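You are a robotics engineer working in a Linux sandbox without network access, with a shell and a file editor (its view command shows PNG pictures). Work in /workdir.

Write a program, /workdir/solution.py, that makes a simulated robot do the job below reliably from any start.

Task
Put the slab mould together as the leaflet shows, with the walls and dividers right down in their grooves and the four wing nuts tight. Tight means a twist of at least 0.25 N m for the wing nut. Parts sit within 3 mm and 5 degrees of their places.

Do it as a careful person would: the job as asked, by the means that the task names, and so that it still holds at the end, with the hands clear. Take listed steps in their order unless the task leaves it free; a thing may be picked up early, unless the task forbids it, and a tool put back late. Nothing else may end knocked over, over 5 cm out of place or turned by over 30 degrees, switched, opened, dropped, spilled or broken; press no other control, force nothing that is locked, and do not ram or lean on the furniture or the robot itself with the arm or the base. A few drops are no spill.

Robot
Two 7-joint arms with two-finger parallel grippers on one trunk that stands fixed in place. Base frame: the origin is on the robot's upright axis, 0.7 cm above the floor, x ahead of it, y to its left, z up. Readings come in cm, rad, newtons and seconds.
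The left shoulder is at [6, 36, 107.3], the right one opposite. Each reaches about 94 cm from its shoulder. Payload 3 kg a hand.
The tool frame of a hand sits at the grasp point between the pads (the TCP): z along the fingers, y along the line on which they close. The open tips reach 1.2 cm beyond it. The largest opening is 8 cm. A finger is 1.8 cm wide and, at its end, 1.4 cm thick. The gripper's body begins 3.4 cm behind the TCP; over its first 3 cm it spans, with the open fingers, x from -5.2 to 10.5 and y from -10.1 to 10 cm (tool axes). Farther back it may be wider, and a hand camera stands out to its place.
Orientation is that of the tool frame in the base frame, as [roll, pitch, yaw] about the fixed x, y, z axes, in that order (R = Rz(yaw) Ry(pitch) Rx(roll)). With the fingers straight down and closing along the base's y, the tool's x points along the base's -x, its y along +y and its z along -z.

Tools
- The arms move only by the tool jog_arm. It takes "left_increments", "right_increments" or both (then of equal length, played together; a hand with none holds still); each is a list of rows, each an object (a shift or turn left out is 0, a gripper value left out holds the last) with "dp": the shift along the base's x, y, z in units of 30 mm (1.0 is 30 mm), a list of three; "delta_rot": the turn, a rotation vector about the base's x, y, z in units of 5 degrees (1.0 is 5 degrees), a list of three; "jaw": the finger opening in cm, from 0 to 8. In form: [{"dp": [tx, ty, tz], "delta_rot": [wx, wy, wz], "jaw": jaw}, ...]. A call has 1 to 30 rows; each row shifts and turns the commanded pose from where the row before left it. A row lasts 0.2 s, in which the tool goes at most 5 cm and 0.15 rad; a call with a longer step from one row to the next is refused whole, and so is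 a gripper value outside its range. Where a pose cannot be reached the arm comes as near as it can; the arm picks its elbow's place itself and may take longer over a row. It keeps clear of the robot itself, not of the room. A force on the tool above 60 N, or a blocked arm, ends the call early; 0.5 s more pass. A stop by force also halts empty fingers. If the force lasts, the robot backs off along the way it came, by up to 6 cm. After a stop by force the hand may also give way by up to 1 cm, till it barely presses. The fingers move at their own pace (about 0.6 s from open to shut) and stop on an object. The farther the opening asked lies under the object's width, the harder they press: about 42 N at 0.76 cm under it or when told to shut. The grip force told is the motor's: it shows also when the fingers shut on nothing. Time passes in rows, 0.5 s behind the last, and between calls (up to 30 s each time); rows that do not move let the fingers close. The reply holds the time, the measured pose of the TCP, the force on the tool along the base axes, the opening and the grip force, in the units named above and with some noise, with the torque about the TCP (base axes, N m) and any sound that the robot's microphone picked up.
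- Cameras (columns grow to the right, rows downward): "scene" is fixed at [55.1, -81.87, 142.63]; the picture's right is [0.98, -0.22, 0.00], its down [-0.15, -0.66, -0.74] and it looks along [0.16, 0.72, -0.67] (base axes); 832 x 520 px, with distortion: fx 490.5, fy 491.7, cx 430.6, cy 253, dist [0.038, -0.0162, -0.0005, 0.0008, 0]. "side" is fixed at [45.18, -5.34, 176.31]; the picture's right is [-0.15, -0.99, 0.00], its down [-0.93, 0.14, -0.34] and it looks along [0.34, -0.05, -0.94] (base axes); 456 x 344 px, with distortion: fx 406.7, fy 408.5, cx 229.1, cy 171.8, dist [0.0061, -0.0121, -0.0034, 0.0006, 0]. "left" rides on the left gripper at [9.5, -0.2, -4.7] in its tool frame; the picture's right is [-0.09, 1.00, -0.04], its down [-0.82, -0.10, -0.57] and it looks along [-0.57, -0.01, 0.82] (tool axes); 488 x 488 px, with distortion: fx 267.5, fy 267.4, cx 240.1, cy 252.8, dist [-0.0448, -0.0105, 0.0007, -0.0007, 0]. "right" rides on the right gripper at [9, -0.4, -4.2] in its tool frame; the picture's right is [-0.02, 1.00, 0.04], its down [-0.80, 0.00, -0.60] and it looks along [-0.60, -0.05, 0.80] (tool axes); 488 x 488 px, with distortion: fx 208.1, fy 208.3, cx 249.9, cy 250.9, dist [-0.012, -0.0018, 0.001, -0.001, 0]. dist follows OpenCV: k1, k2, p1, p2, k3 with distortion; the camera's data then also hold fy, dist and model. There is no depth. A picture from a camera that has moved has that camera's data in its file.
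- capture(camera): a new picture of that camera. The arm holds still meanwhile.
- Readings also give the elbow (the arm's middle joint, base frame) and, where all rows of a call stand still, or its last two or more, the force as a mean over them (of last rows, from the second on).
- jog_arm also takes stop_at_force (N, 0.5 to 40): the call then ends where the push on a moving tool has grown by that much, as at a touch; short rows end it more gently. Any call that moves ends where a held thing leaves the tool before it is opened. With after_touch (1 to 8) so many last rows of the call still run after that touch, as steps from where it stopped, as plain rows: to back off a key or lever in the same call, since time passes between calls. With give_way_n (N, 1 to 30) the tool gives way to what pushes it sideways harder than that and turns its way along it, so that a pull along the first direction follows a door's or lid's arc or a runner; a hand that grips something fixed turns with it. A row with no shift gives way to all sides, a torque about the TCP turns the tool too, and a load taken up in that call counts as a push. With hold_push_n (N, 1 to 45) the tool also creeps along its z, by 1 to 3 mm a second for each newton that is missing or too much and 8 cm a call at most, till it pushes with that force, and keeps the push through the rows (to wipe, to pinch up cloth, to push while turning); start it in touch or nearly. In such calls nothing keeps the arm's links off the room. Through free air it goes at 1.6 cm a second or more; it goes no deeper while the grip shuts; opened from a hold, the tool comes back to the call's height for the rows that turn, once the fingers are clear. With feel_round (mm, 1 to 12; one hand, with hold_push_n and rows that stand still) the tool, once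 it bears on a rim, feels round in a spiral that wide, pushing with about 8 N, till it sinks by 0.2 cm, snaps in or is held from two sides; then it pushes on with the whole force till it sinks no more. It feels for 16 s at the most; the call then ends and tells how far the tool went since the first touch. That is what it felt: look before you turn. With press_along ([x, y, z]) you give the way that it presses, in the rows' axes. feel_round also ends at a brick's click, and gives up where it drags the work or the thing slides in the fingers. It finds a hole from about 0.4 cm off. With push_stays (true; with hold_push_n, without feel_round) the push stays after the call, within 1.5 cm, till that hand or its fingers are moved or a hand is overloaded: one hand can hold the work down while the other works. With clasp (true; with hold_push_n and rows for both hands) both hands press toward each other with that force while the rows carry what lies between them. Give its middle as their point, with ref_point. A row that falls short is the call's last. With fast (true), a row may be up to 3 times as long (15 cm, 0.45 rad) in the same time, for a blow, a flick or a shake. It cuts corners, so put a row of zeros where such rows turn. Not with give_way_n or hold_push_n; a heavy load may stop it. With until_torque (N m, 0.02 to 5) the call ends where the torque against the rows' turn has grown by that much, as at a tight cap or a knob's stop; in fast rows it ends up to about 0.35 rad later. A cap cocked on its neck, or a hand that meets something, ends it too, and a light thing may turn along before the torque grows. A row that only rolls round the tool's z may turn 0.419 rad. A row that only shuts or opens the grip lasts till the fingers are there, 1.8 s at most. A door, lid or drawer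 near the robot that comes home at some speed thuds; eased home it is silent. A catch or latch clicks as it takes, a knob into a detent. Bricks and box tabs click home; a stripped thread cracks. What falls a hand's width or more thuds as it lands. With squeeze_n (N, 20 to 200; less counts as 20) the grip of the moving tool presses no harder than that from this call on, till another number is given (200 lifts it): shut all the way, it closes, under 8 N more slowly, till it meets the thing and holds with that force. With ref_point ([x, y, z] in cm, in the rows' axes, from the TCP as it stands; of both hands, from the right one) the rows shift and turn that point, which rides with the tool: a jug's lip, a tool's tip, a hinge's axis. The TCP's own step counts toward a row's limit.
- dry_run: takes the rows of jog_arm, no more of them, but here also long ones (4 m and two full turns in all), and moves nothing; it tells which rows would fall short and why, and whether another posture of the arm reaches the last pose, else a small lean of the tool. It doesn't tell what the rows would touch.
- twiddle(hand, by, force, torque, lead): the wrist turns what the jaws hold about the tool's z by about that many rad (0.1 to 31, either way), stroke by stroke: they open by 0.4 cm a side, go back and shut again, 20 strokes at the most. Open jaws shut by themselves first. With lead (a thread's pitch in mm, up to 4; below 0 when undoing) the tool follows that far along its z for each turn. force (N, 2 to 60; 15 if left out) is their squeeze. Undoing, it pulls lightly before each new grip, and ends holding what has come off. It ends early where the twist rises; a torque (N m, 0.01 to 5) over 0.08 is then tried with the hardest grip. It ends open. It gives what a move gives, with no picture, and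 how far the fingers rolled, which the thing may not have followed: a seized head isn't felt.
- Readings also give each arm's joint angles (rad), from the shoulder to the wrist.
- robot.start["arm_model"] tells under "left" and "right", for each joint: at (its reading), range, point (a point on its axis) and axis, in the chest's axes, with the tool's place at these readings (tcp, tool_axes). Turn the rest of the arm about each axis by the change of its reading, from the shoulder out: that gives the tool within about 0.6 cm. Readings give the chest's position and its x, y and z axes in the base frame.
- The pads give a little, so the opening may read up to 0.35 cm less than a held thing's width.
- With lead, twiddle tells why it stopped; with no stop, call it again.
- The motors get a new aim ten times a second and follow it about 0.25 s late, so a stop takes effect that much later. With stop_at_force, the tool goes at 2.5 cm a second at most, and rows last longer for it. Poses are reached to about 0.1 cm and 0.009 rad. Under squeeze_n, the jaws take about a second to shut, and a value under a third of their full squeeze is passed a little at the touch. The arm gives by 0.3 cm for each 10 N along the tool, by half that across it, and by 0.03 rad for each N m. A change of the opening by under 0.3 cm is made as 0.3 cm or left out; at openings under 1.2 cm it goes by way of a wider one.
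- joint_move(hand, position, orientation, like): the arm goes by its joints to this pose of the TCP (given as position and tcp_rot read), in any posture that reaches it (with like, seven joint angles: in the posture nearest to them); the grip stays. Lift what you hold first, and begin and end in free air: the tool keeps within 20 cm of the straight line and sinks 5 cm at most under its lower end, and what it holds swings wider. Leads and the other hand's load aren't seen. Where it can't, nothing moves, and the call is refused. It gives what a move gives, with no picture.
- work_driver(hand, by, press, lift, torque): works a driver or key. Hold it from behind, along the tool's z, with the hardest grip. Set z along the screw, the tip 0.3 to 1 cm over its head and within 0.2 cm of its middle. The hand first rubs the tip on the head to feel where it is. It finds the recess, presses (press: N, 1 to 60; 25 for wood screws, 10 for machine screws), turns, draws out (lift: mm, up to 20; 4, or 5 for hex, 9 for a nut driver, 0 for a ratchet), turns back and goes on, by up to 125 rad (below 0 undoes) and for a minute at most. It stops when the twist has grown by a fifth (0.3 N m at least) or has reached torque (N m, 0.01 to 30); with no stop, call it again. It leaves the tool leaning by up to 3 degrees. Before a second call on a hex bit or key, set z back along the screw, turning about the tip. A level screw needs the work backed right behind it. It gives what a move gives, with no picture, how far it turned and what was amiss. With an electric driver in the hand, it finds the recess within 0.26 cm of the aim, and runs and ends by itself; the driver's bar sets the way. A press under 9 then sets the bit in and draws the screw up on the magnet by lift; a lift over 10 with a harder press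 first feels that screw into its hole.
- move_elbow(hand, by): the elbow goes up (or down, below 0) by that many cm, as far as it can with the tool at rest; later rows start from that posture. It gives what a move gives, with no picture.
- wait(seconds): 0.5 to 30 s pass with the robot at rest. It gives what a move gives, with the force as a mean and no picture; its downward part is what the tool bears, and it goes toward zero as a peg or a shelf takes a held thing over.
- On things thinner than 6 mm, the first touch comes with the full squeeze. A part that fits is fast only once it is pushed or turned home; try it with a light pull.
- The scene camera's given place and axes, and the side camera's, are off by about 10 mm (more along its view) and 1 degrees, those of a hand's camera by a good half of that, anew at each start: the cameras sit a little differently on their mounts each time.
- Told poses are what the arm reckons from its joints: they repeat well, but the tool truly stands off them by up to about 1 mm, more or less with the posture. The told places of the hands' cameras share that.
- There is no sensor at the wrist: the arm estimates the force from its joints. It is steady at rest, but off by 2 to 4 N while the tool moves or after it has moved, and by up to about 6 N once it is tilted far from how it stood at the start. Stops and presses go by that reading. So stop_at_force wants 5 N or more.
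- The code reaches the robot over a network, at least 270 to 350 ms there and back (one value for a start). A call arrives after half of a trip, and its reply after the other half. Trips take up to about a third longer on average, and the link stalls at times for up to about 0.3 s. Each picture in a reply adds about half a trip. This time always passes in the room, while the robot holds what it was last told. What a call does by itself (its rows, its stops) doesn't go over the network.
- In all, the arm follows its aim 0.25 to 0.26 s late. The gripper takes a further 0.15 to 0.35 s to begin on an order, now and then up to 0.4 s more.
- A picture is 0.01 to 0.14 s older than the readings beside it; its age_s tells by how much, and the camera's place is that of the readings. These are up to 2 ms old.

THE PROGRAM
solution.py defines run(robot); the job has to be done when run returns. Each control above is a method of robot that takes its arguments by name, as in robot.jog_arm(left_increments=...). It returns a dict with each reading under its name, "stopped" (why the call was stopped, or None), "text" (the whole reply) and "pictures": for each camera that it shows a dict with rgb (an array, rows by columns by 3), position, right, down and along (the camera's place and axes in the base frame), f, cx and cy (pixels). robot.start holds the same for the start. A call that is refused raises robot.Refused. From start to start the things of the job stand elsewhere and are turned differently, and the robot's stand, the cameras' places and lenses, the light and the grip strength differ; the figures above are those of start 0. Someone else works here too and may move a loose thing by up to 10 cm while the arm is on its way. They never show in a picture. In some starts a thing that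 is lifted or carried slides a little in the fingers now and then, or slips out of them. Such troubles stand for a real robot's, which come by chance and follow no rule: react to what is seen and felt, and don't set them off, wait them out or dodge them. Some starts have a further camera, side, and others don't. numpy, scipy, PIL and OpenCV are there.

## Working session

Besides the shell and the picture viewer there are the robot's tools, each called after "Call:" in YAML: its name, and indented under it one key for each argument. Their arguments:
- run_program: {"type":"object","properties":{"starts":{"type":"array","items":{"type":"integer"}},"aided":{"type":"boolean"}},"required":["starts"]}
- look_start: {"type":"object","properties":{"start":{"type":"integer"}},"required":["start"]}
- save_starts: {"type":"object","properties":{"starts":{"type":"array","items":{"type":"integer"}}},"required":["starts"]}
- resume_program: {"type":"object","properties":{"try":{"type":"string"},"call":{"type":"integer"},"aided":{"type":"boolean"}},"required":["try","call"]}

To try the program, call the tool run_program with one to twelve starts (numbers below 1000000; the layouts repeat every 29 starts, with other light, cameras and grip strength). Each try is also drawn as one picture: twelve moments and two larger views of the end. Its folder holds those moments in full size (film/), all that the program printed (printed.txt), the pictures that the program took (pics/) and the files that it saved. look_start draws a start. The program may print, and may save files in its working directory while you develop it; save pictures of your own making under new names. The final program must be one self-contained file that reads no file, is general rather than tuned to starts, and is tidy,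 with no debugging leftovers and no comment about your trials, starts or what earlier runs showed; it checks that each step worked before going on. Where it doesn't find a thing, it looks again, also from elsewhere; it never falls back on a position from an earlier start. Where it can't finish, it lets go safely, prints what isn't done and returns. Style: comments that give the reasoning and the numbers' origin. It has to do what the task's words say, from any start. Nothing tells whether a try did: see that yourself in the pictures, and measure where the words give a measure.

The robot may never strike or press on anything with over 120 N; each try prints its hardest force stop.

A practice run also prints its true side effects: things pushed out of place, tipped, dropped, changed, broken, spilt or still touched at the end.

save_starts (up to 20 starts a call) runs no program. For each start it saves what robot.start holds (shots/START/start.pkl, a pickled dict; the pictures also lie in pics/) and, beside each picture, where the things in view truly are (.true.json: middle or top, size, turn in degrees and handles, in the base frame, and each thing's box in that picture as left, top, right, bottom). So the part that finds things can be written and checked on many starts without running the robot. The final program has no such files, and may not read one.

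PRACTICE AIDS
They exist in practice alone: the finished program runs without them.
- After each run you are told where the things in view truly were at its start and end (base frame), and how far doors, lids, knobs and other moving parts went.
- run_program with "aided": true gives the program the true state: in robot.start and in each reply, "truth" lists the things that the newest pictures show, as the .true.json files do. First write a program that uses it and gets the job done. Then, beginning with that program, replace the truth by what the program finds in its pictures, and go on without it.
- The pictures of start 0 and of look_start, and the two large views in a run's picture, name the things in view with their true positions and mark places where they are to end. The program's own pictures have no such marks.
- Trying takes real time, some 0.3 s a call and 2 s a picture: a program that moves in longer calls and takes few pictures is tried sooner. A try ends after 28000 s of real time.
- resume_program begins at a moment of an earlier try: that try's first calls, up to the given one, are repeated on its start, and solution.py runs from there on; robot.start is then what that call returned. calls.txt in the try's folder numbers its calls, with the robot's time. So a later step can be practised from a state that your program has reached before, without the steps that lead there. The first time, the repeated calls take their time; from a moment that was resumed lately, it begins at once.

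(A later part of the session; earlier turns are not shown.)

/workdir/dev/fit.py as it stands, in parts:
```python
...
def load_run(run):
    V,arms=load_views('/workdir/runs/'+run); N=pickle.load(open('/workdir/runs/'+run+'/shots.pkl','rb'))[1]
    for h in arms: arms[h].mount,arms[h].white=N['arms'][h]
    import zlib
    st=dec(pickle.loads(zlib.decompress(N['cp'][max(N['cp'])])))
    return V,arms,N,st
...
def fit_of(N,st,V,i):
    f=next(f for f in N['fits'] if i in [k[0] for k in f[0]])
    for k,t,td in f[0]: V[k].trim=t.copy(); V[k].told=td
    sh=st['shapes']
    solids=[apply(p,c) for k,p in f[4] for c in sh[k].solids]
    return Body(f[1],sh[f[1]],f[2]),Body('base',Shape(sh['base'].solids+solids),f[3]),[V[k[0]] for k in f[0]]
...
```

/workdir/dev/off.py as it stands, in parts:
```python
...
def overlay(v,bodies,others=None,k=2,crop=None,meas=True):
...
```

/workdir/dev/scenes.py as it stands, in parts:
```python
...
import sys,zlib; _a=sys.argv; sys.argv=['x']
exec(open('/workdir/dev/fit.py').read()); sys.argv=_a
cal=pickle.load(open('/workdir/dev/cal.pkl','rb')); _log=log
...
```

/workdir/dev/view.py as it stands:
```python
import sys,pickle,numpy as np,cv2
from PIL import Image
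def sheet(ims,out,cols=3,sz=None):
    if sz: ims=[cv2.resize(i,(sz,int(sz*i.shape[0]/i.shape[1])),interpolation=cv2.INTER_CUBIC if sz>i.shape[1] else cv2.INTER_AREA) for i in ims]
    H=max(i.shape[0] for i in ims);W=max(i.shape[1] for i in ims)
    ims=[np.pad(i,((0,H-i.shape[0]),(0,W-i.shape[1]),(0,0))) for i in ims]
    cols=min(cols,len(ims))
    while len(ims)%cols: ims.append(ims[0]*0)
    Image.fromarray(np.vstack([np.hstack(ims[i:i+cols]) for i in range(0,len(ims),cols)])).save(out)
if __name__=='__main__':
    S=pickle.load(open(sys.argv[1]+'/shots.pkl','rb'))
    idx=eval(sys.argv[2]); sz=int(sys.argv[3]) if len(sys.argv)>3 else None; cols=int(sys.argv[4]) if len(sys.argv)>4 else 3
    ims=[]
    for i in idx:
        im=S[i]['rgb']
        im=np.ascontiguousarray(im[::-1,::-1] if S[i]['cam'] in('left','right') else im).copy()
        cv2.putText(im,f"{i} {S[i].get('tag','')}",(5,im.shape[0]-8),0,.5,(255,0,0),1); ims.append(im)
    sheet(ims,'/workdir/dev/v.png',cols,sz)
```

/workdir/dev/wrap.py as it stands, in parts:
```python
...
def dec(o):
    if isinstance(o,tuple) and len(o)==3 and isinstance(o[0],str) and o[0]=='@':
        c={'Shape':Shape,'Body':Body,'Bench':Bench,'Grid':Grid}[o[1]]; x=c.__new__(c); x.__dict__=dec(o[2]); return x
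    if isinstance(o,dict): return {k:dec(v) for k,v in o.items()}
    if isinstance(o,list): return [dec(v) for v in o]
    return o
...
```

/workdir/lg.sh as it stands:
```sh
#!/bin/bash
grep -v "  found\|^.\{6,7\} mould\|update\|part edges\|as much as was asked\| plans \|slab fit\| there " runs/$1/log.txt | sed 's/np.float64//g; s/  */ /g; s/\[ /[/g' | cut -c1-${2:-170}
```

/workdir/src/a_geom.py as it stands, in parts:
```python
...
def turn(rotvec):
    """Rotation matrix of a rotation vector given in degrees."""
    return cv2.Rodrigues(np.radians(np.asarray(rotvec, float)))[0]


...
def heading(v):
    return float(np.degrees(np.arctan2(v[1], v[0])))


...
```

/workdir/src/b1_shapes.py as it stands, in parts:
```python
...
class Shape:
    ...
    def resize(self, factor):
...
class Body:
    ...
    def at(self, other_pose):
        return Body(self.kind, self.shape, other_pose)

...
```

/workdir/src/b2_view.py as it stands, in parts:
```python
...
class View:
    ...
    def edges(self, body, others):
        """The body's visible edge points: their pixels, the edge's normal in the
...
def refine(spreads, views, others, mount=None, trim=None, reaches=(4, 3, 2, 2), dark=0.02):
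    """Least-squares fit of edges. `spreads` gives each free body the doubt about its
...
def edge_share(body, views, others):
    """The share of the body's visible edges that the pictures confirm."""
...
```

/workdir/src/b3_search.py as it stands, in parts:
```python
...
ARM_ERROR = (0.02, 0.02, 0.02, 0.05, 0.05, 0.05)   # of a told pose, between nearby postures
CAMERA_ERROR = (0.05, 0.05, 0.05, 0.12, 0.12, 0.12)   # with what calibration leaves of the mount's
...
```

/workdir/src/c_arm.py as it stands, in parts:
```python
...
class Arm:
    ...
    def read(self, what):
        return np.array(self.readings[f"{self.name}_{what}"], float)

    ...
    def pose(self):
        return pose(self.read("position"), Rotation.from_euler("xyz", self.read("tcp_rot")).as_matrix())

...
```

```bash
cd /workdir && grep " mould " runs/024_start112/log.txt | head -16 | sed 's/  */ /g'; for r in runs/024*; do echo -n "$r "; grep " mould " $r/log.txt | head -24 | awk '{printf "%s ", $NF}'; echo; done; cat dev/fit.py | head -60
```

```text
 167.9 mould [-0.04 0.09 -0.1 ] 0.90
 211.9 mould [ 0.1 -0.11 0.16] 0.89
 232.0 mould [-0.1 0.17 -0.14] 0.89
 289.6 mould [ 0.06 -0.09 0.03] 0.82
 482.9 mould [-0.11 0.18 -0.11] 0.67
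 488.6 mould [ 0.05 -0.97 0. ] 0.42
 491.5 mould [0.14 0.32 0.04] 0.45
 494.3 mould [-0.21 -0.09 -0.04] 0.39
 494.3 mould [-0.2 2.11 -0.03] 0.44
 508.5 mould [-0.19 -0.91 -0.02] 0.46
 519.8 mould [ 0.08 -0.99 0.02] 0.43
 528.0 mould [ 0.11 -0.23 -0.03] 0.39
 528.0 mould [ 0.11 1.92 -0.02] 0.44
 728.9 mould [-0.36 -1.44 -0.31] 0.65
 776.4 mould [-0.15 -0.04 -0.14] 0.63
 782.1 mould [ 0.14 0.29 -0.06] 0.57
runs/024_start100 0.87 0.85 0.82 0.82 0.83 0.82 0.76 0.63 0.65 0.65 0.67 0.64 0.65 0.68 0.76 0.76 0.72 0.72 0.77 0.77 0.75 0.72 0.73 0.69 
runs/024_start106 0.79 0.89 0.77 0.70 0.73 0.73 0.79 0.71 0.64 0.68 0.75 0.74 0.71 0.72 0.77 0.71 0.70 0.72 0.79 0.78 0.77 0.76 0.71 0.71 
runs/024_start107 0.87 0.86 0.86 0.86 0.87 0.84 0.85 0.86 0.75 0.69 0.67 0.66 0.80 0.79 0.78 0.77 0.80 0.72 0.75 0.77 0.75 0.73 0.76 0.75 
runs/024_start112 0.90 0.89 0.89 0.82 0.67 0.42 0.45 0.39 0.44 0.46 0.43 0.39 0.44 0.65 0.63 0.57 0.53 0.52 0.48 0.54 0.46 0.44 0.54 0.48 
runs/024_start114 0.85 0.90 0.84 0.73 0.81 0.52 0.52 0.53 0.58 0.82 0.85 0.80 0.79 0.76 0.72 0.77 0.77 0.68 0.70 0.78 0.77 0.74 0.73 0.73 
runs/024_start115 0.84 0.84 0.80 0.73 0.77 0.77 0.81 0.81 0.80 0.80 0.81 0.81 0.81 0.81 
runs/024_start87 0.81 0.83 0.84 0.84 0.78 0.80 0.75 0.69 0.70 0.71 0.72 0.69 0.72 0.69 0.67 0.64 0.68 0.68 0.75 0.75 0.75 0.73 0.70 0.65 
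runs/024_start91 0.88 0.84 0.84 0.81 0.81 0.80 0.83 0.67 0.67 0.71 0.74 0.75 0.75 0.71 0.76 0.76 0.78 0.73 0.75 0.71 0.65 0.72 0.75 0.72 
runs/024_start94 0.85 0.89 0.82 0.77 0.77 0.77 0.79 0.71 0.75 0.72 0.78 0.75 0.76 0.74 0.76 0.76 0.75 0.74 0.74 0.75 0.70 0.70 0.73 0.74 
runs/024_start96 0.85 0.85 0.83 0.76 0.76 0.72 0.74 0.75 0.69 0.69 0.69 0.70 0.73 0.68 0.71 0.80 0.78 0.77 0.72 0.76 0.74 0.70 0.70 0.77 
runs/024_start98 0.84 0.87 0.78 0.76 0.75 0.73 0.66 0.58 0.57 0.59 0.74 0.73 0.73 0.72 0.74 0.68 0.64 0.75 0.75 0.74 0.74 0.74 0.75 0.78 
runs/024_start99 0.84 0.86 0.72 0.66 0.69 0.70 0.71 0.66 0.66 0.66 0.66 0.78 0.76 0.74 0.73 0.80 0.81 0.83 0.79 0.79 0.78 0.75 0.76 0.65 
exec(open('/workdir/dev/off.py').read())
def load_run(run):
    V,arms=load_views('/workdir/runs/'+run); N=pickle.load(open('/workdir/runs/'+run+'/shots.pkl','rb'))[1]
    for h in arms: arms[h].mount,arms[h].white=N['arms'][h]
    import zlib
    st=dec(pickle.loads(zlib.decompress(N['cp'][max(N['cp'])])))
    return V,arms,N,st
w=open('/workdir/dev/wrap.py').read(); exec(w[w.index('def enc'):w.index('def checkpoint')])
def fit_of(N,st,V,i):
    f=next(f for f in N['fits'] if i in [k[0] for k in f[0]])
    for k,t,td in f[0]: V[k].trim=t.copy(); V[k].told=td
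    sh=st['shapes']
    solids=[apply(p,c) for k,p in f[4] for c in sh[k].solids]
    return Body(f[1],sh[f[1]],f[2]),Body('base',Shape(sh['base'].solids+solids),f[3]),[V[k[0]] for k in f[0]]
if sys.argv[0].endswith('fit.py'):
    V,arms,N,st=load_run(sys.argv[1]); ims=[]
    for i in eval(sys.argv[2]):
        p,m,_=fit_of(N,st,V,i); ims.append(overlay(V[i],[p,m],k=2))
    cv2.imwrite('/workdir/dev/v.png',np.hstack(ims)[...,::-1])
```

```bash
cd /workdir && cat dev/off.py && python3 dev/fit.py 024_start112 44,46
```

```text
"""offline helpers: load recorded shots into the program's own classes"""
import sys,glob,pickle,time,os
sys.path.insert(0,'/workdir/dev')
from view import sheet
from lay import things
for f in sorted(glob.glob('/workdir/src/*.py')): exec(compile(open(f).read(),f,'exec'))
np.set_printoptions(suppress=True,precision=3,linewidth=200)
class FArm:
    def __init__(s,name): s.name=name; s.mount=np.zeros(6); s.white=np.full(3,.6); s.side=1 if name=='left' else -1
def load_views(path):
    S=pickle.load(open(path+'/shots.pkl','rb'))
    if isinstance(S,tuple): S=S[0]
    arms={n:FArm(n) for n in ('left','right')}; V=[]
    for p in S:
        if p['cam'] not in arms: V.append(None); continue
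        if 'png' in p: p['rgb']=cv2.imdecode(p['png'],1)
        hands=gripper(pose(p['tcp'],p['R']),p.get('jaw',8))[:2]
        if 'other' in p: hands+=gripper(*p['other'])
        v=View(p,arms[p['cam']],hands); v.tag=p.get('tag',''); v.pic=p; V.append(v)
    return V,arms
KIND={'slab':'base','long m':'long wall','short m':'short wall','long w':'white divider','short b':'blue divider','clamp':'clamp bar','wing':'wing nut'}
def kind_of(t): return next((v for k,v in KIND.items() if t['name'].startswith(k)),None)
def overlay(v,bodies,others=None,k=2,crop=None,meas=True):
    im=cv2.resize((v.light**(1/2.2)*255).astype('uint8'),None,fx=k,fy=k,interpolation=cv2.INTER_CUBIC)
    for b in bodies:
        P,u,n,g=v.edges(b,others if others is not None else bodies)
        if not len(P): continue
        d,w=v.offsets(u,n,3)
        for q,dd,ww in zip(u,d,w):
            x,y=np.rint((q+.5)*k-.5).astype(int); im[y:y+1+(k>2),x:x+1+(k>2)]=(0,255,0) if abs(dd)<1 and ww>.2 else (255,0,0)
    if crop:
        c=((v.project(crop[0])+.5)*k).astype(int).clip(crop[1]*k,im.shape[0]-crop[1]*k); im=im[c[1]-crop[1]*k:c[1]+crop[1]*k,c[0]-crop[1]*k:c[0]+crop[1]*k]
    return np.ascontiguousarray(im[::-1,::-1])
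NOTES={}
def log(*a): print(' '.join('%.2f'%x if isinstance(x,(float,np.floating)) else str(x) for x in a))
def pp(T): return '%s y%.0f tilt%.0f'%(T[:3,3].round(1),heading(-T[:3,0]),angle_between(T[:3,2],-Z))
class FRobot:
    def __init__(s,n): s.start=pickle.load(open(f'/workdir/shots/{n%29}/start.pkl','rb'))
```

View /workdir/dev/v.png

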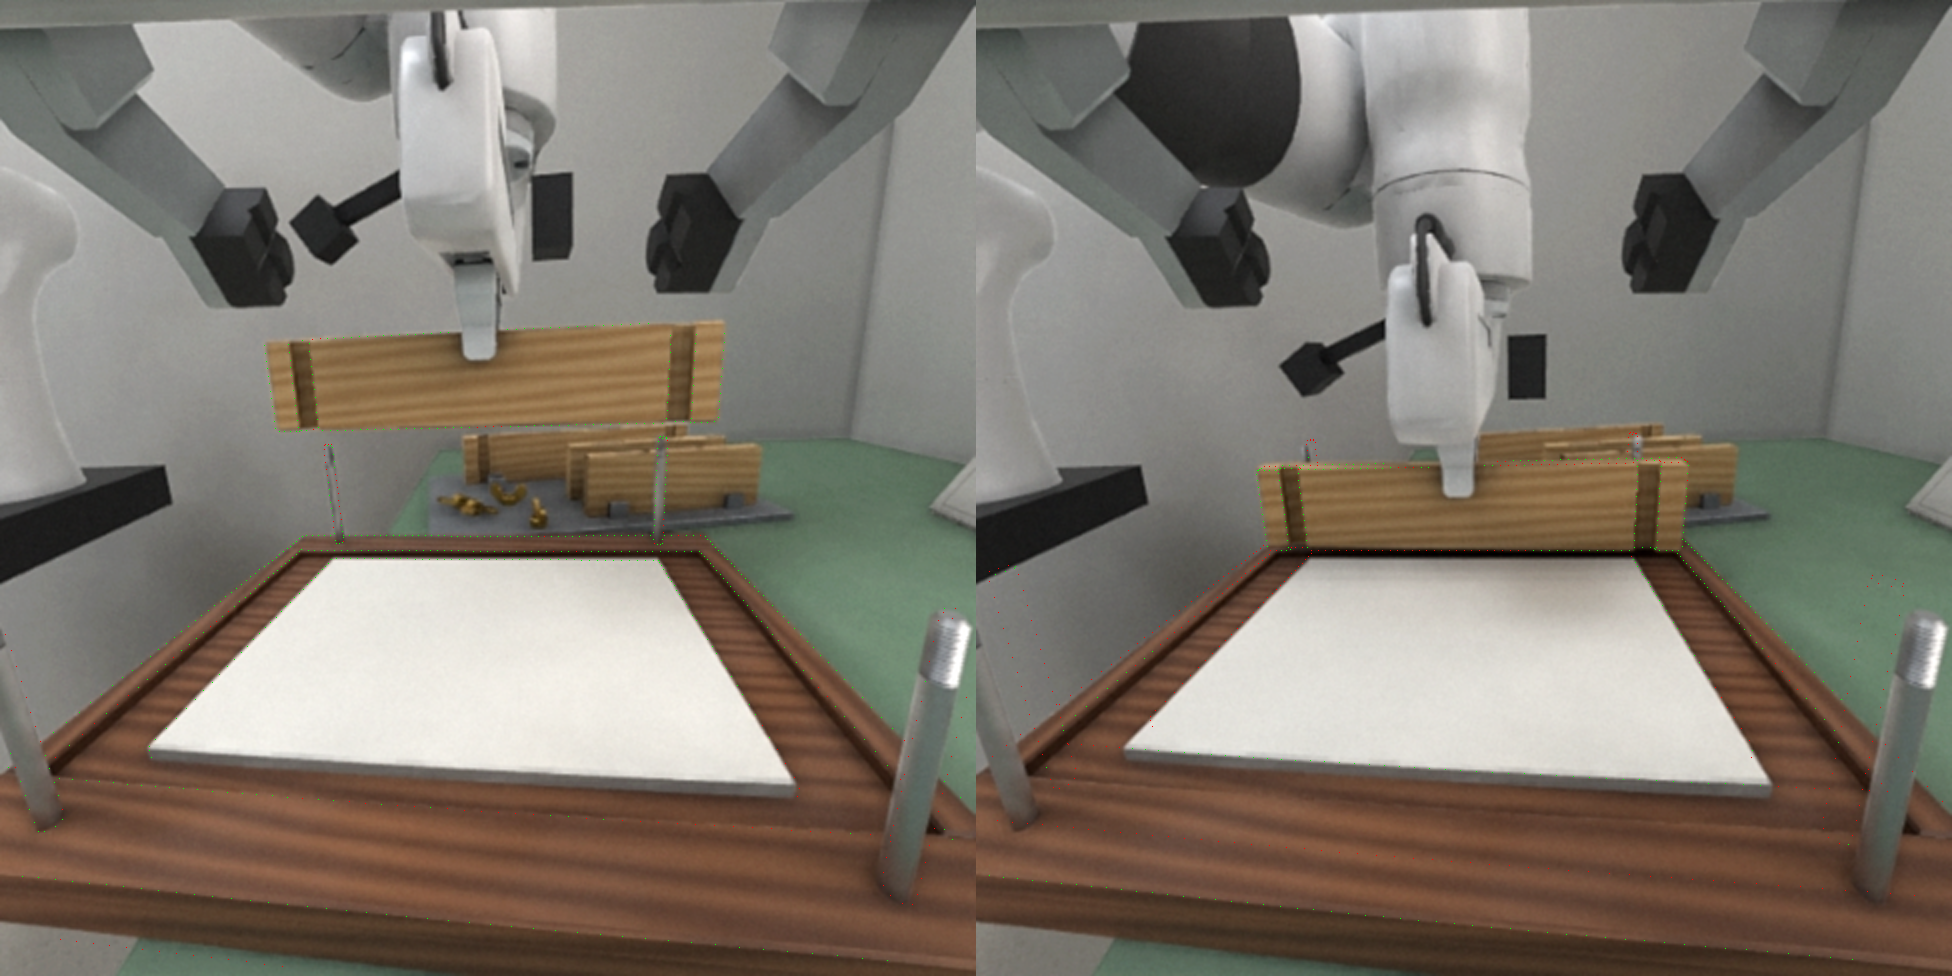

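```bash
cd /workdir && python3 dev/fit.py 024_start112 99,100
```

```text
(no output)
```

View /workdir/dev/v.png

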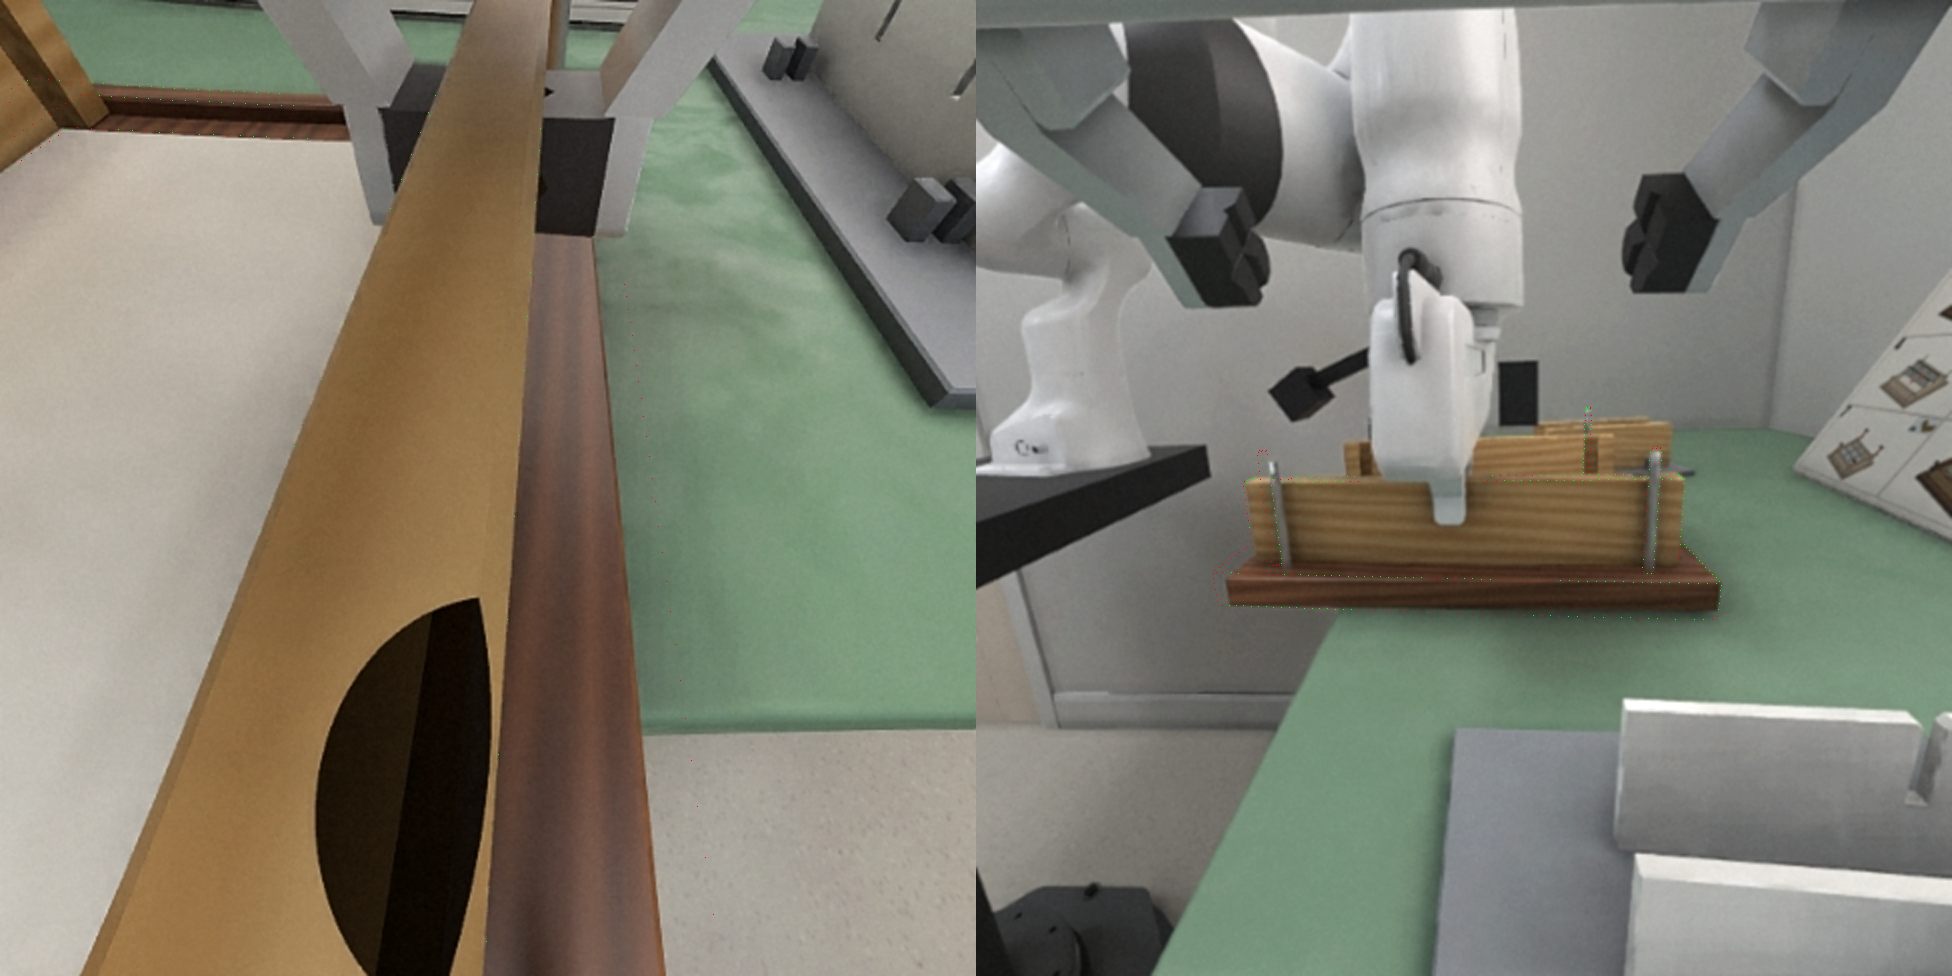

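```bash
cd /workdir && export OMP_NUM_THREADS=1 && cat > dev/t1.py <<'EOF'
import sys; sys.argv=['x']
exec(open('/workdir/dev/fit.py').read())
V,arms,N,st=load_run('024_start112')
print(st['shapes']['base'].scale,N['arms'])
for f in N['fits']: print(f[0][0][0],f[3][:3,3],heading(f[3][:3,0]))
import zlib
s0=dec(pickle.loads(zlib.decompress(N['cp'][99]))); T=s0['mould'].pose; print(T[:3,3],heading(T[:3,0]))
for i in (43,45,47,89,91,99):
    told=[V[i].told,V[i+1].told]
    p,m,vs=fit_of(N,st,V,i)
    for v,t in zip(vs,told): v.told=t; v.trim[:]=0
    for v in vs:
        b=m.at(T); e0=edge_share(b,[v],[p]); refine({b:(.3,.3,.05,0,0,1)},[v],[p],trim=ARM_ERROR); print(i,v.arm.name,len(v.edges(b,[p])[0]),'%.2f %.2f'%(e0,edge_share(b,[v],[p])),b.centre,'%.1f'%heading(b.pose[:3,0]))
EOF
python3 dev/t1.py
```

```text
1.01142794508768 {'left': (array([-0.237, -0.076,  0.957, -0.159, -0.09 ,  0.081]), array([0.867, 0.811, 0.728], dtype=float32)), 'right': (array([ 0.143,  0.438, -0.055, -0.067,  0.55 ,  0.328]), array([0.725, 0.709, 0.654], dtype=float32))}
43 [65.065  2.322 75.622] 173.70567649849218
45 [65.157  3.506 75.758] 174.02604216428915
47 [64.722  3.109 75.92 ] 173.96221918514777
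49 [64.488  1.006 75.911] 173.786694707444
51 [64.932  2.18  75.774] 174.24481043685847
53 [64.761  3.284 75.904] 174.31765484020042
55 [64.366  1.279 75.888] 174.2275742056963
89 [65.01   2.781 75.603] 174.4291667733216
91 [64.879  2.799 75.705] 173.96558729712245
93 [64.567  2.288 75.912] 174.73516685931796
95 [64.18   2.004 76.032] 174.27773238523042
97 [64.464  1.924 75.888] 173.44846818024183
99 [64.405  2.18  75.911] 173.60906070938142
101 [64.526  2.324 75.908] 173.88158112369703
107 [65.084  2.607 75.388] 173.99476026780306
109 [64.908  2.622 75.221] 174.14651225854647
111 [64.921  2.661 75.244] 174.21258796770226
113 [64.911  2.67  75.231] 174.14519240549043
[65.123  2.311 75.538] 173.45782420158054
43 left 243 0.45 0.81 [65.161  2.452 75.633] 173.2
43 right 637 0.37 0.67 [65.216  2.359 75.394] 174.1
45 left 78 0.01 0.46 [65.436  2.142 75.569] 173.7
45 right 513 0.38 0.60 [65.236  2.336 75.403] 174.0
47 left 73 0.00 0.42 [65.383  2.281 75.563] 173.6
47 right 526 0.36 0.57 [65.231  2.34  75.392] 173.8
89 left 252 0.19 0.21 [65.044  2.244 75.544] 173.5
89 right 696 0.43 0.61 [65.035  2.603 75.425] 174.2
91 left 163 0.14 0.12 [65.188  2.29  75.546] 173.5
91 right 343 0.43 0.59 [64.858  2.511 75.505] 174.0
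99 left 120 0.12 0.29 [65.249  2.084 75.536] 172.7
99 right 267 0.39 0.62 [64.86   2.513 75.525] 173.8
```

```bash
cd /workdir && export OMP_NUM_THREADS=1 && cat > dev/t1.py <<'EOF'
import sys; sys.argv=['x']
exec(open('/workdir/dev/fit.py').read())
V,arms,N,st=load_run('024_start112')
ims=[]
for i in (89,91):
    p,m,vs=fit_of(N,st,V,i); v=vs[0]; v.trim[:]=0
    b=m.at(pose((64.9,2.65,75.5),turn(174*Z))); e0=edge_share(b,[v],[p])
    refine({b:(.2,.2,.1,0,0,.5)},[v],[p],trim=CAMERA_ERROR,reaches=(12,8,5,3,2)); print(i,v.arm.name,len(v.edges(b,[p])[0]),'%.2f %.2f'%(e0,edge_share(b,[v],[p])),b.centre,'%.1f'%heading(b.pose[:3,0]),v.trim,v.focal)
    im=overlay(v,[b],[p],k=3); ims.append(cv2.resize(im,None,fx=.66,fy=.66,interpolation=cv2.INTER_AREA))
cv2.imwrite('/workdir/dev/v.png',np.hstack(ims)[...,::-1])
EOF
python3 dev/t1.py; for r in runs/024*; do echo -n "$r "; grep "in hand" $r/log.txt | sed 's/.*arms \[//; s/\].*//' | awk '{for(i=1;i<=3;i++){s[i]+=$i;q[i]+=$i*$i};n++} END{for(i=1;i<=3;i++) printf "%.2f+-%.2f  ", s[i]/n, sqrt(q[i]/n-(s[i]/n)^2); print n}'; done
```

```text
89 left 239 0.13 0.54 [64.913  2.732 75.598] 174.1 [-0.005 -0.014  0.02   0.129 -0.037 -0.013] [230.2 230.7]
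91 left 126 0.02 0.47 [64.913  2.754 75.628] 174.0 [-0.006 -0.018  0.027  0.112 -0.048 -0.027] [230.2 230.7]
runs/024_start100 -0.03+-0.06  -0.02+-0.08  -0.04+-0.09  40
runs/024_start106 0.03+-0.05  -0.05+-0.08  -0.00+-0.04  40
runs/024_start107 0.03+-0.07  -0.02+-0.07  0.03+-0.05  40
runs/024_start112 -0.04+-0.14  0.16+-0.17  0.03+-0.15  18
runs/024_start114 0.05+-0.09  -0.04+-0.14  -0.02+-0.08  51
runs/024_start115 -0.00+-0.06  0.06+-0.06  -0.05+-0.06  4
runs/024_start87 -0.01+-0.06  -0.03+-0.09  0.00+-0.05  41
runs/024_start91 -0.02+-0.05  -0.03+-0.13  -0.01+-0.06  40
runs/024_start94 0.04+-0.09  -0.02+-0.12  0.01+-0.04  40
runs/024_start96 -0.01+-0.07  -0.02+-0.08  0.02+-0.04  41
runs/024_start98 0.01+-0.07  -0.03+-0.11  -0.00+-0.05  40
runs/024_start99 -0.01+-0.06  0.02+-0.09  0.00+-0.07  41
```

View /workdir/dev/v.png

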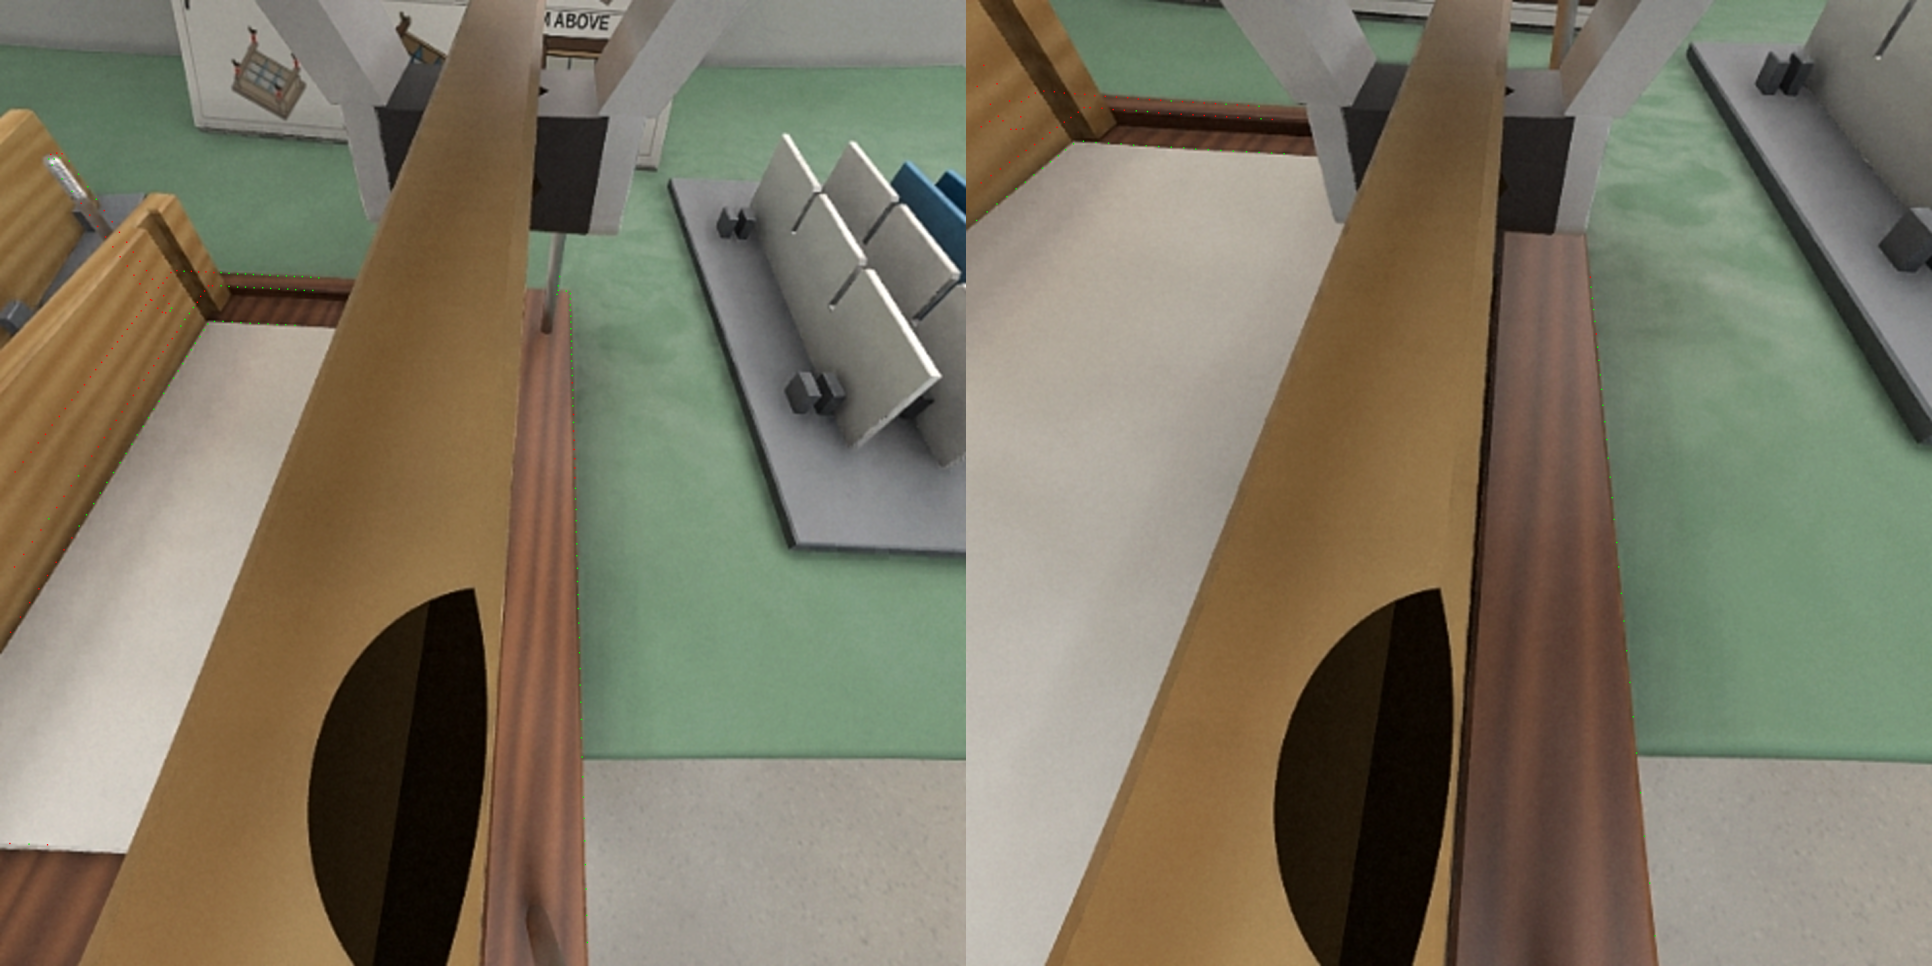

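```bash
cd /workdir && cat dev/at.py; ls runs/024_start115 runs/024_start115/film | head -30; ./lg.sh 024_start114 160 | grep -v "hover error\|elbow\|in hand\|entered\|pressed\|vantage" | sed -n '5,32p'
```

```text
# at.py run:t run:t ...  -> last picture before time t
exec(open('/workdir/dev/off.py').read())
ims=[]
for a in sys.argv[1:]:
    r,t=a.split(':'); S=pickle.load(open(f'/workdir/runs/{r}/shots.pkl','rb'))[0]
    i=max(i for i,p in enumerate(S) if p['t']<=float(t)); im=np.ascontiguousarray(cv2.imdecode(S[i]['png'],1)[::-1,::-1])
    cv2.putText(im,f"{r} #{i} {S[i]['t']}",(5,480),0,.5,(255,0,0),1); ims.append(im)
sheet(ims,'/workdir/dev/v.png',3)
runs/024_start115:
calls.txt
film
film.png
log.txt
pics
printed.txt
shots.pkl
solution.py

runs/024_start115/film:
00_0s.png
01_41s.png
02_67s.png
03_119s.png
04_190s.png
05_240s.png
06_335s.png
07_416s.png
08_586s.png
09_826s.png
10_923s.png
11_1049s.png
 222.7 CHECKPOINT 80 ('long wall',) cpu 23
 242.1 pick left long wall [80.4 28.6 79.1] y11 tilt0 off [0. 0. 1.47] open 2.54 cost 22.71
 259.7 left -0.02 grip 1.13 span 1.14 dz 0.02 [0. -0.9 0.4]
 270.1 STOP left stopped in row 6 (left hand): the held thing left the tool; the commanded pose is now the measured one [-1. -0.4 0.7] ['heard: thud']
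 270.1 TROUBLE the left hand did not arrive: stopped in row 6 (left hand): the held thing left the tool; the commanded pose is now the measured one
 270.1 CHECKPOINT 95 ('long wall',) cpu 34
 284.2 pick left long wall [81.4 23.9 79.1] y11 tilt0 off [0. 0. 1.47] open 2.54 cost 22.71
 299.7 left -0.11 grip 1.13 span 1.14 dz -0.04 [0.2 0.2 2. ]
 328.9 SEATED long wall [-0.06 -0.14 -0.33] [0. 0.6 -0.02]
 357.1 FELT long wall [-0.18 -0.41]
 357.1 CHECKPOINT 134 ('long wall',) cpu 43
 373.8 pick left long wall [80.4 28.6 79.1] y-169 tilt0 off [0. 0. 1.47] open 2.54 cost 2.07
 387.0 left -0.01 grip 1.13 span 1.14 dz 0.00 [0.6 -1.5 1.3]
 406.4 set down [68.4 -6.4 80.6] y15 tilt0 left -0.27 [-0.5 -0.9 0.9]
 410.9 CHECKPOINT 153 ('long wall',) cpu 49
 438.9 pick right long wall [68.5 -6.5 80.4] y15 tilt0 off [-0. -0. 1.47] open 2.54 cost 1.71
 449.9 left 0.06 grip 1.13 span 1.14 dz -0.01 [-0.7 -1.3 1.6]
 485.8 SEATED long wall [0.02 0.1 0.03] [-0. -0.02 -0.08]
 485.8 CHECKPOINT 189 ('short wall',) cpu 54
 503.3 pick left short wall [83.9 19. 80. ] y12 tilt10 off [4.27 0. 2.37] open 2.54 cost 11.53
 515.6 left 0.06 grip 1.10 span 1.14 dz 0.00 [0.3 -1.1 1. ]
 552.0 SEATED short wall [-0.02 0.03 -0.03] [0. 0.1 -0.05]
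 552.0 CHECKPOINT 218 ('short wall',) cpu 61
 567.9 pick left short wall [83.4 14.1 79.1] y11 tilt10 off [-5.7 -0. 1.47] open 2.54 cost 7.04
 578.9 left 0.03 grip 1.13 span 1.14 dz 0.05 [-1.5 -1.1 0.2]
 621.7 SEATED short wall [0.13 0. -0.01] [-0. -0.46 -0.12]
 621.7 CHECKPOINT 246 ('white divider',) cpu 71
 639.9 pick right white divider [82.7 -31. 78.4] y1 tilt0 off [0. 0. 1.13] open 1.78 cost 5.32
```

```bash
cd /workdir && python3 dev/at.py 024_start115:275 024_start115:280 024_start115:310 024_start112:978 024_start112:1000 024_start112:1040
```

```text
(no output)
```

View /workdir/dev/v.png

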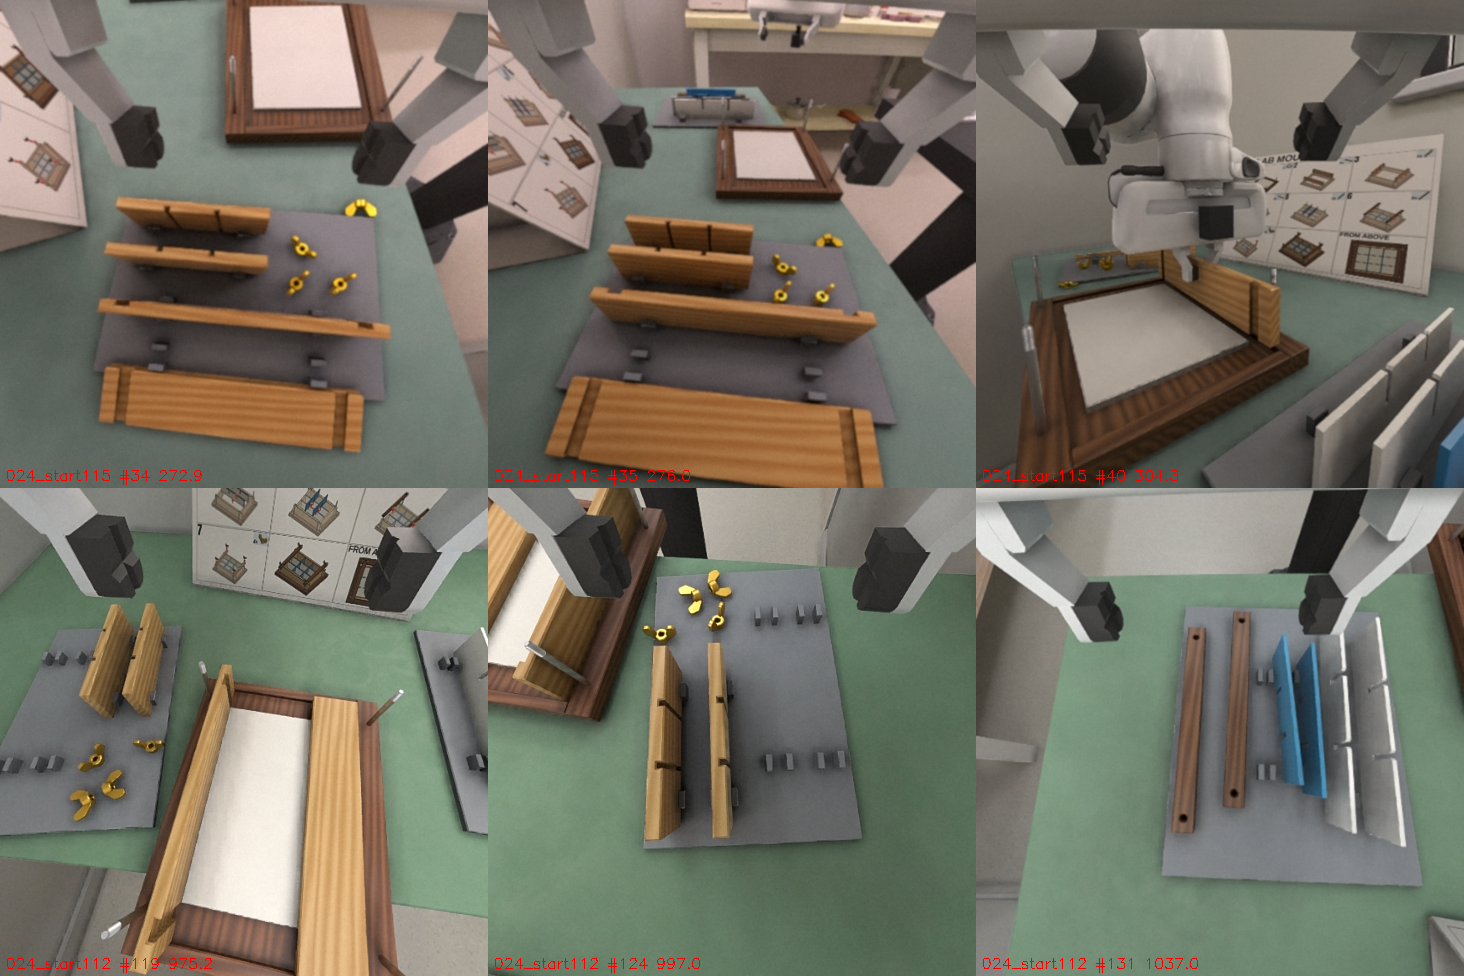

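```bash
cd /workdir && f(){ ./lg.sh $1 190 | grep -v "hover error\|in hand\|entered\|pressed\|vantage\|stroke\|CHECKPOINT" | grep -B$3 -A$4 -m${5:-1} "$2"; echo; }; f 024_start100 "limit at" 7 3; f 024_start96 "limit at" 5 3; f 024_start99 "was blocked" 5 3; f 024_start106 "no free way" 4 1; ./lg.sh 024_start114 150 | grep "pick\|set down" | sed -n '20,32p'
```

```text
1733.4 pick left wing nut [59.9 28.8 75.9] y-134 tilt40 off [-0. 0.98 0.3 ] open 3.64 cost 18.10
1744.5 TROUBLE the fingers met something above the wing nut
1761.4 free spots 1459 60 [(array([65.68, 28.32, 74.88]), 0), (array([65.68, 28.32, 74.88]), 30)]
1775.6 nut fit 0.84 (array([-0.01, 0.02, -0.02]), array([0.01, 1. , 0. ]))
1775.6 aside wing nut to [65.68 28.32 76.09] [0. 0.5 0.87] [65.7 29.1 77.6] y90 tilt61
1775.6 pick left wing nut [59.5 28.3 76.3] y47 tilt10 off [0.01 1.44 0.9 ] open 5.31 cost 18.36
1790.9 left 0.02 grip 0.93 span 3.91 dz -0.19 [-1.9 1.3 0.8]
1792.2 STOP left stopped in row 1 (left hand): the force on the tool passed its limit at 141 N (the readings are from after the stop); the commande [-0.6 1.3 2.4] 
1792.2 TROUBLE the left hand did not arrive: stopped in row 1 (left hand): the force on the tool passed its limit at 141 N (the readings are from after the stop); the commanded pose is now t
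1893.8 free spots 1435 60 [(array([65.68, 31.32, 74.88]), 0), (array([65.68, 31.32, 74.88]), 90)]
1907.8 nut fit 0.83 (array([-0. , 0.01, 0.01]), array([0., 0., 1.]))

1567.8 TROUBLE the fingers met something above the wing nut
1581.8 free spots 829 60 [(array([69.58, 26.37, 75.9 ]), 0), (array([74.08, 26.37, 75.9 ]), 180)]
1600.7 nut fit 0.77 (array([-0.05, -0. , 0.01]), array([-0.36, 0.93, -0. ]))
1600.7 aside wing nut to [71.08 27.87 76.68] [-0.36 0.93 0. ] [70.9 28.1 77.3] y-150 tilt0
1600.7 pick left wing nut [71.5 21. 76.4] y-91 tilt0 off [-0.22 0.57 0.3 ] open 4.00 cost 7.81
1611.2 STOP left stopped in row 7 (left hand): the force on the tool passed its limit at 60 N (the readings are from after the stop); the commanded [-1.7 -0.8 0.7] 
1611.2 TROUBLE the fingers met something above the wing nut
1624.8 free spots 824 60 [(array([69.58, 26.37, 75.9 ]), 0), (array([74.08, 26.37, 75.9 ]), 180)]
1642.0 nut fit 0.76 (array([0.01, -0. , -0. ]), array([-0.34, 0.94, 0. ]))

 781.8 SEATED blue divider [0.04 0.05 0.03] [-0. -0.1 0.03]
 797.2 pick right blue divider [71. -29. 77.8] y-4 tilt0 off [-0. 0. 1.07] open 1.77 cost 1.71
 810.0 left 0.00 grip 0.37 span 0.37 dz -0.02 [0.9 0. 0.7]
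 810.0 elbow left 4.32 5.65 1
 813.3 joints [2.42 -0.92 -2.02 1.77 -0.04 0.91 -1.61] [2.38 -0.9 -2.06 1.71 0. 1.02 -1.7 ] [30.7 49.39 123.9 ] [69. 18.3 95.5] y-106 tilt44
 813.3 STOP left stopped in row 7 (left hand): the arm was blocked (forearm on something outside); the commanded pose is now the measured one [0.5 -0.6 3. ] 
 813.3 TROUBLE the left hand did not arrive: stopped in row 7 (left hand): the arm was blocked (forearm on something outside); the commanded pose is now the measured one
 813.3 elbow left 4.01 5.95 1
 823.3 set down [70.9 -29. 79.9] y-3 tilt0 left 2.00 [1.8 0.5 -1.4]

 925.7 on stud -0.45 [-0.1 0.6 1.1]
 928.7 turned -0.50 [-2. 3. 6.2] [-0.01 0.42 -0.16] 1.29
 930.7 pulled 0.01 [-0.3 -0.7 -7.1] 1.29
1014.3 elbow left 0.78 0.71 1
1021.3 TROUBLE no free way for the right hand
1021.3 TROUBLE no free way for the right hand

1389.2 pick left wing nut [69.3 15.1 76.5] y-2 tilt0 off [0. 0. 0.4] open 2.83 cost 1.71
1556.2 pick left wing nut [78.1 12.3 76.6] y-71 tilt0 off [0.16 0.69 0.3 ] open 4.35 cost 6.21
1578.2 set down [69.2 21.9 76.3] y-30 tilt0 left -0.03 [0.8 -1.1 0.4]
1608.5 pick left wing nut [78.8 23.1 76.7] y-119 tilt26 off [0.07 1.02 -0.17] open 4.87 cost 20.00
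1635.3 set down [74.8 35.2 76.2] y-152 tilt51 left 0.03 [1.8 -0.6 1.4]
1664.5 pick left wing nut [74.9 35.2 75.8] y-55 tilt0 off [0. 0. 0.4] open 2.83 cost 1.71
1808.9 pick left wing nut [69.6 20.5 76.7] y12 tilt15 off [-0.22 0.88 0.3 ] open 4.82 cost 5.71
1838.7 set down [73.5 35.4 76.1] y-150 tilt50 left -0.01 [1.3 -1.1 1.2]
1861.2 pick left wing nut [73.6 35.3 75.8] y-76 tilt0 off [0. 0. 0.4] open 2.83 cost 24.67
1880.6 set down [59.6 -13.1 84. ] y-74 tilt0 left 0.17 [0.3 -0.7 1.2]
1909.4 pick left wing nut [59.7 -13.2 84. ] y-71 tilt0 off [0. 0. 0.4] open 2.83 cost 24.67
1933.1 set down [59.6 -13.1 84. ] y-74 tilt0 left 0.20 [-0.7 -2.1 1.1]
1961.1 pick right wing nut [59.6 -13.1 84. ] y106 tilt0 off [0. 0. 0.4] open 2.83 cost 24.67
```

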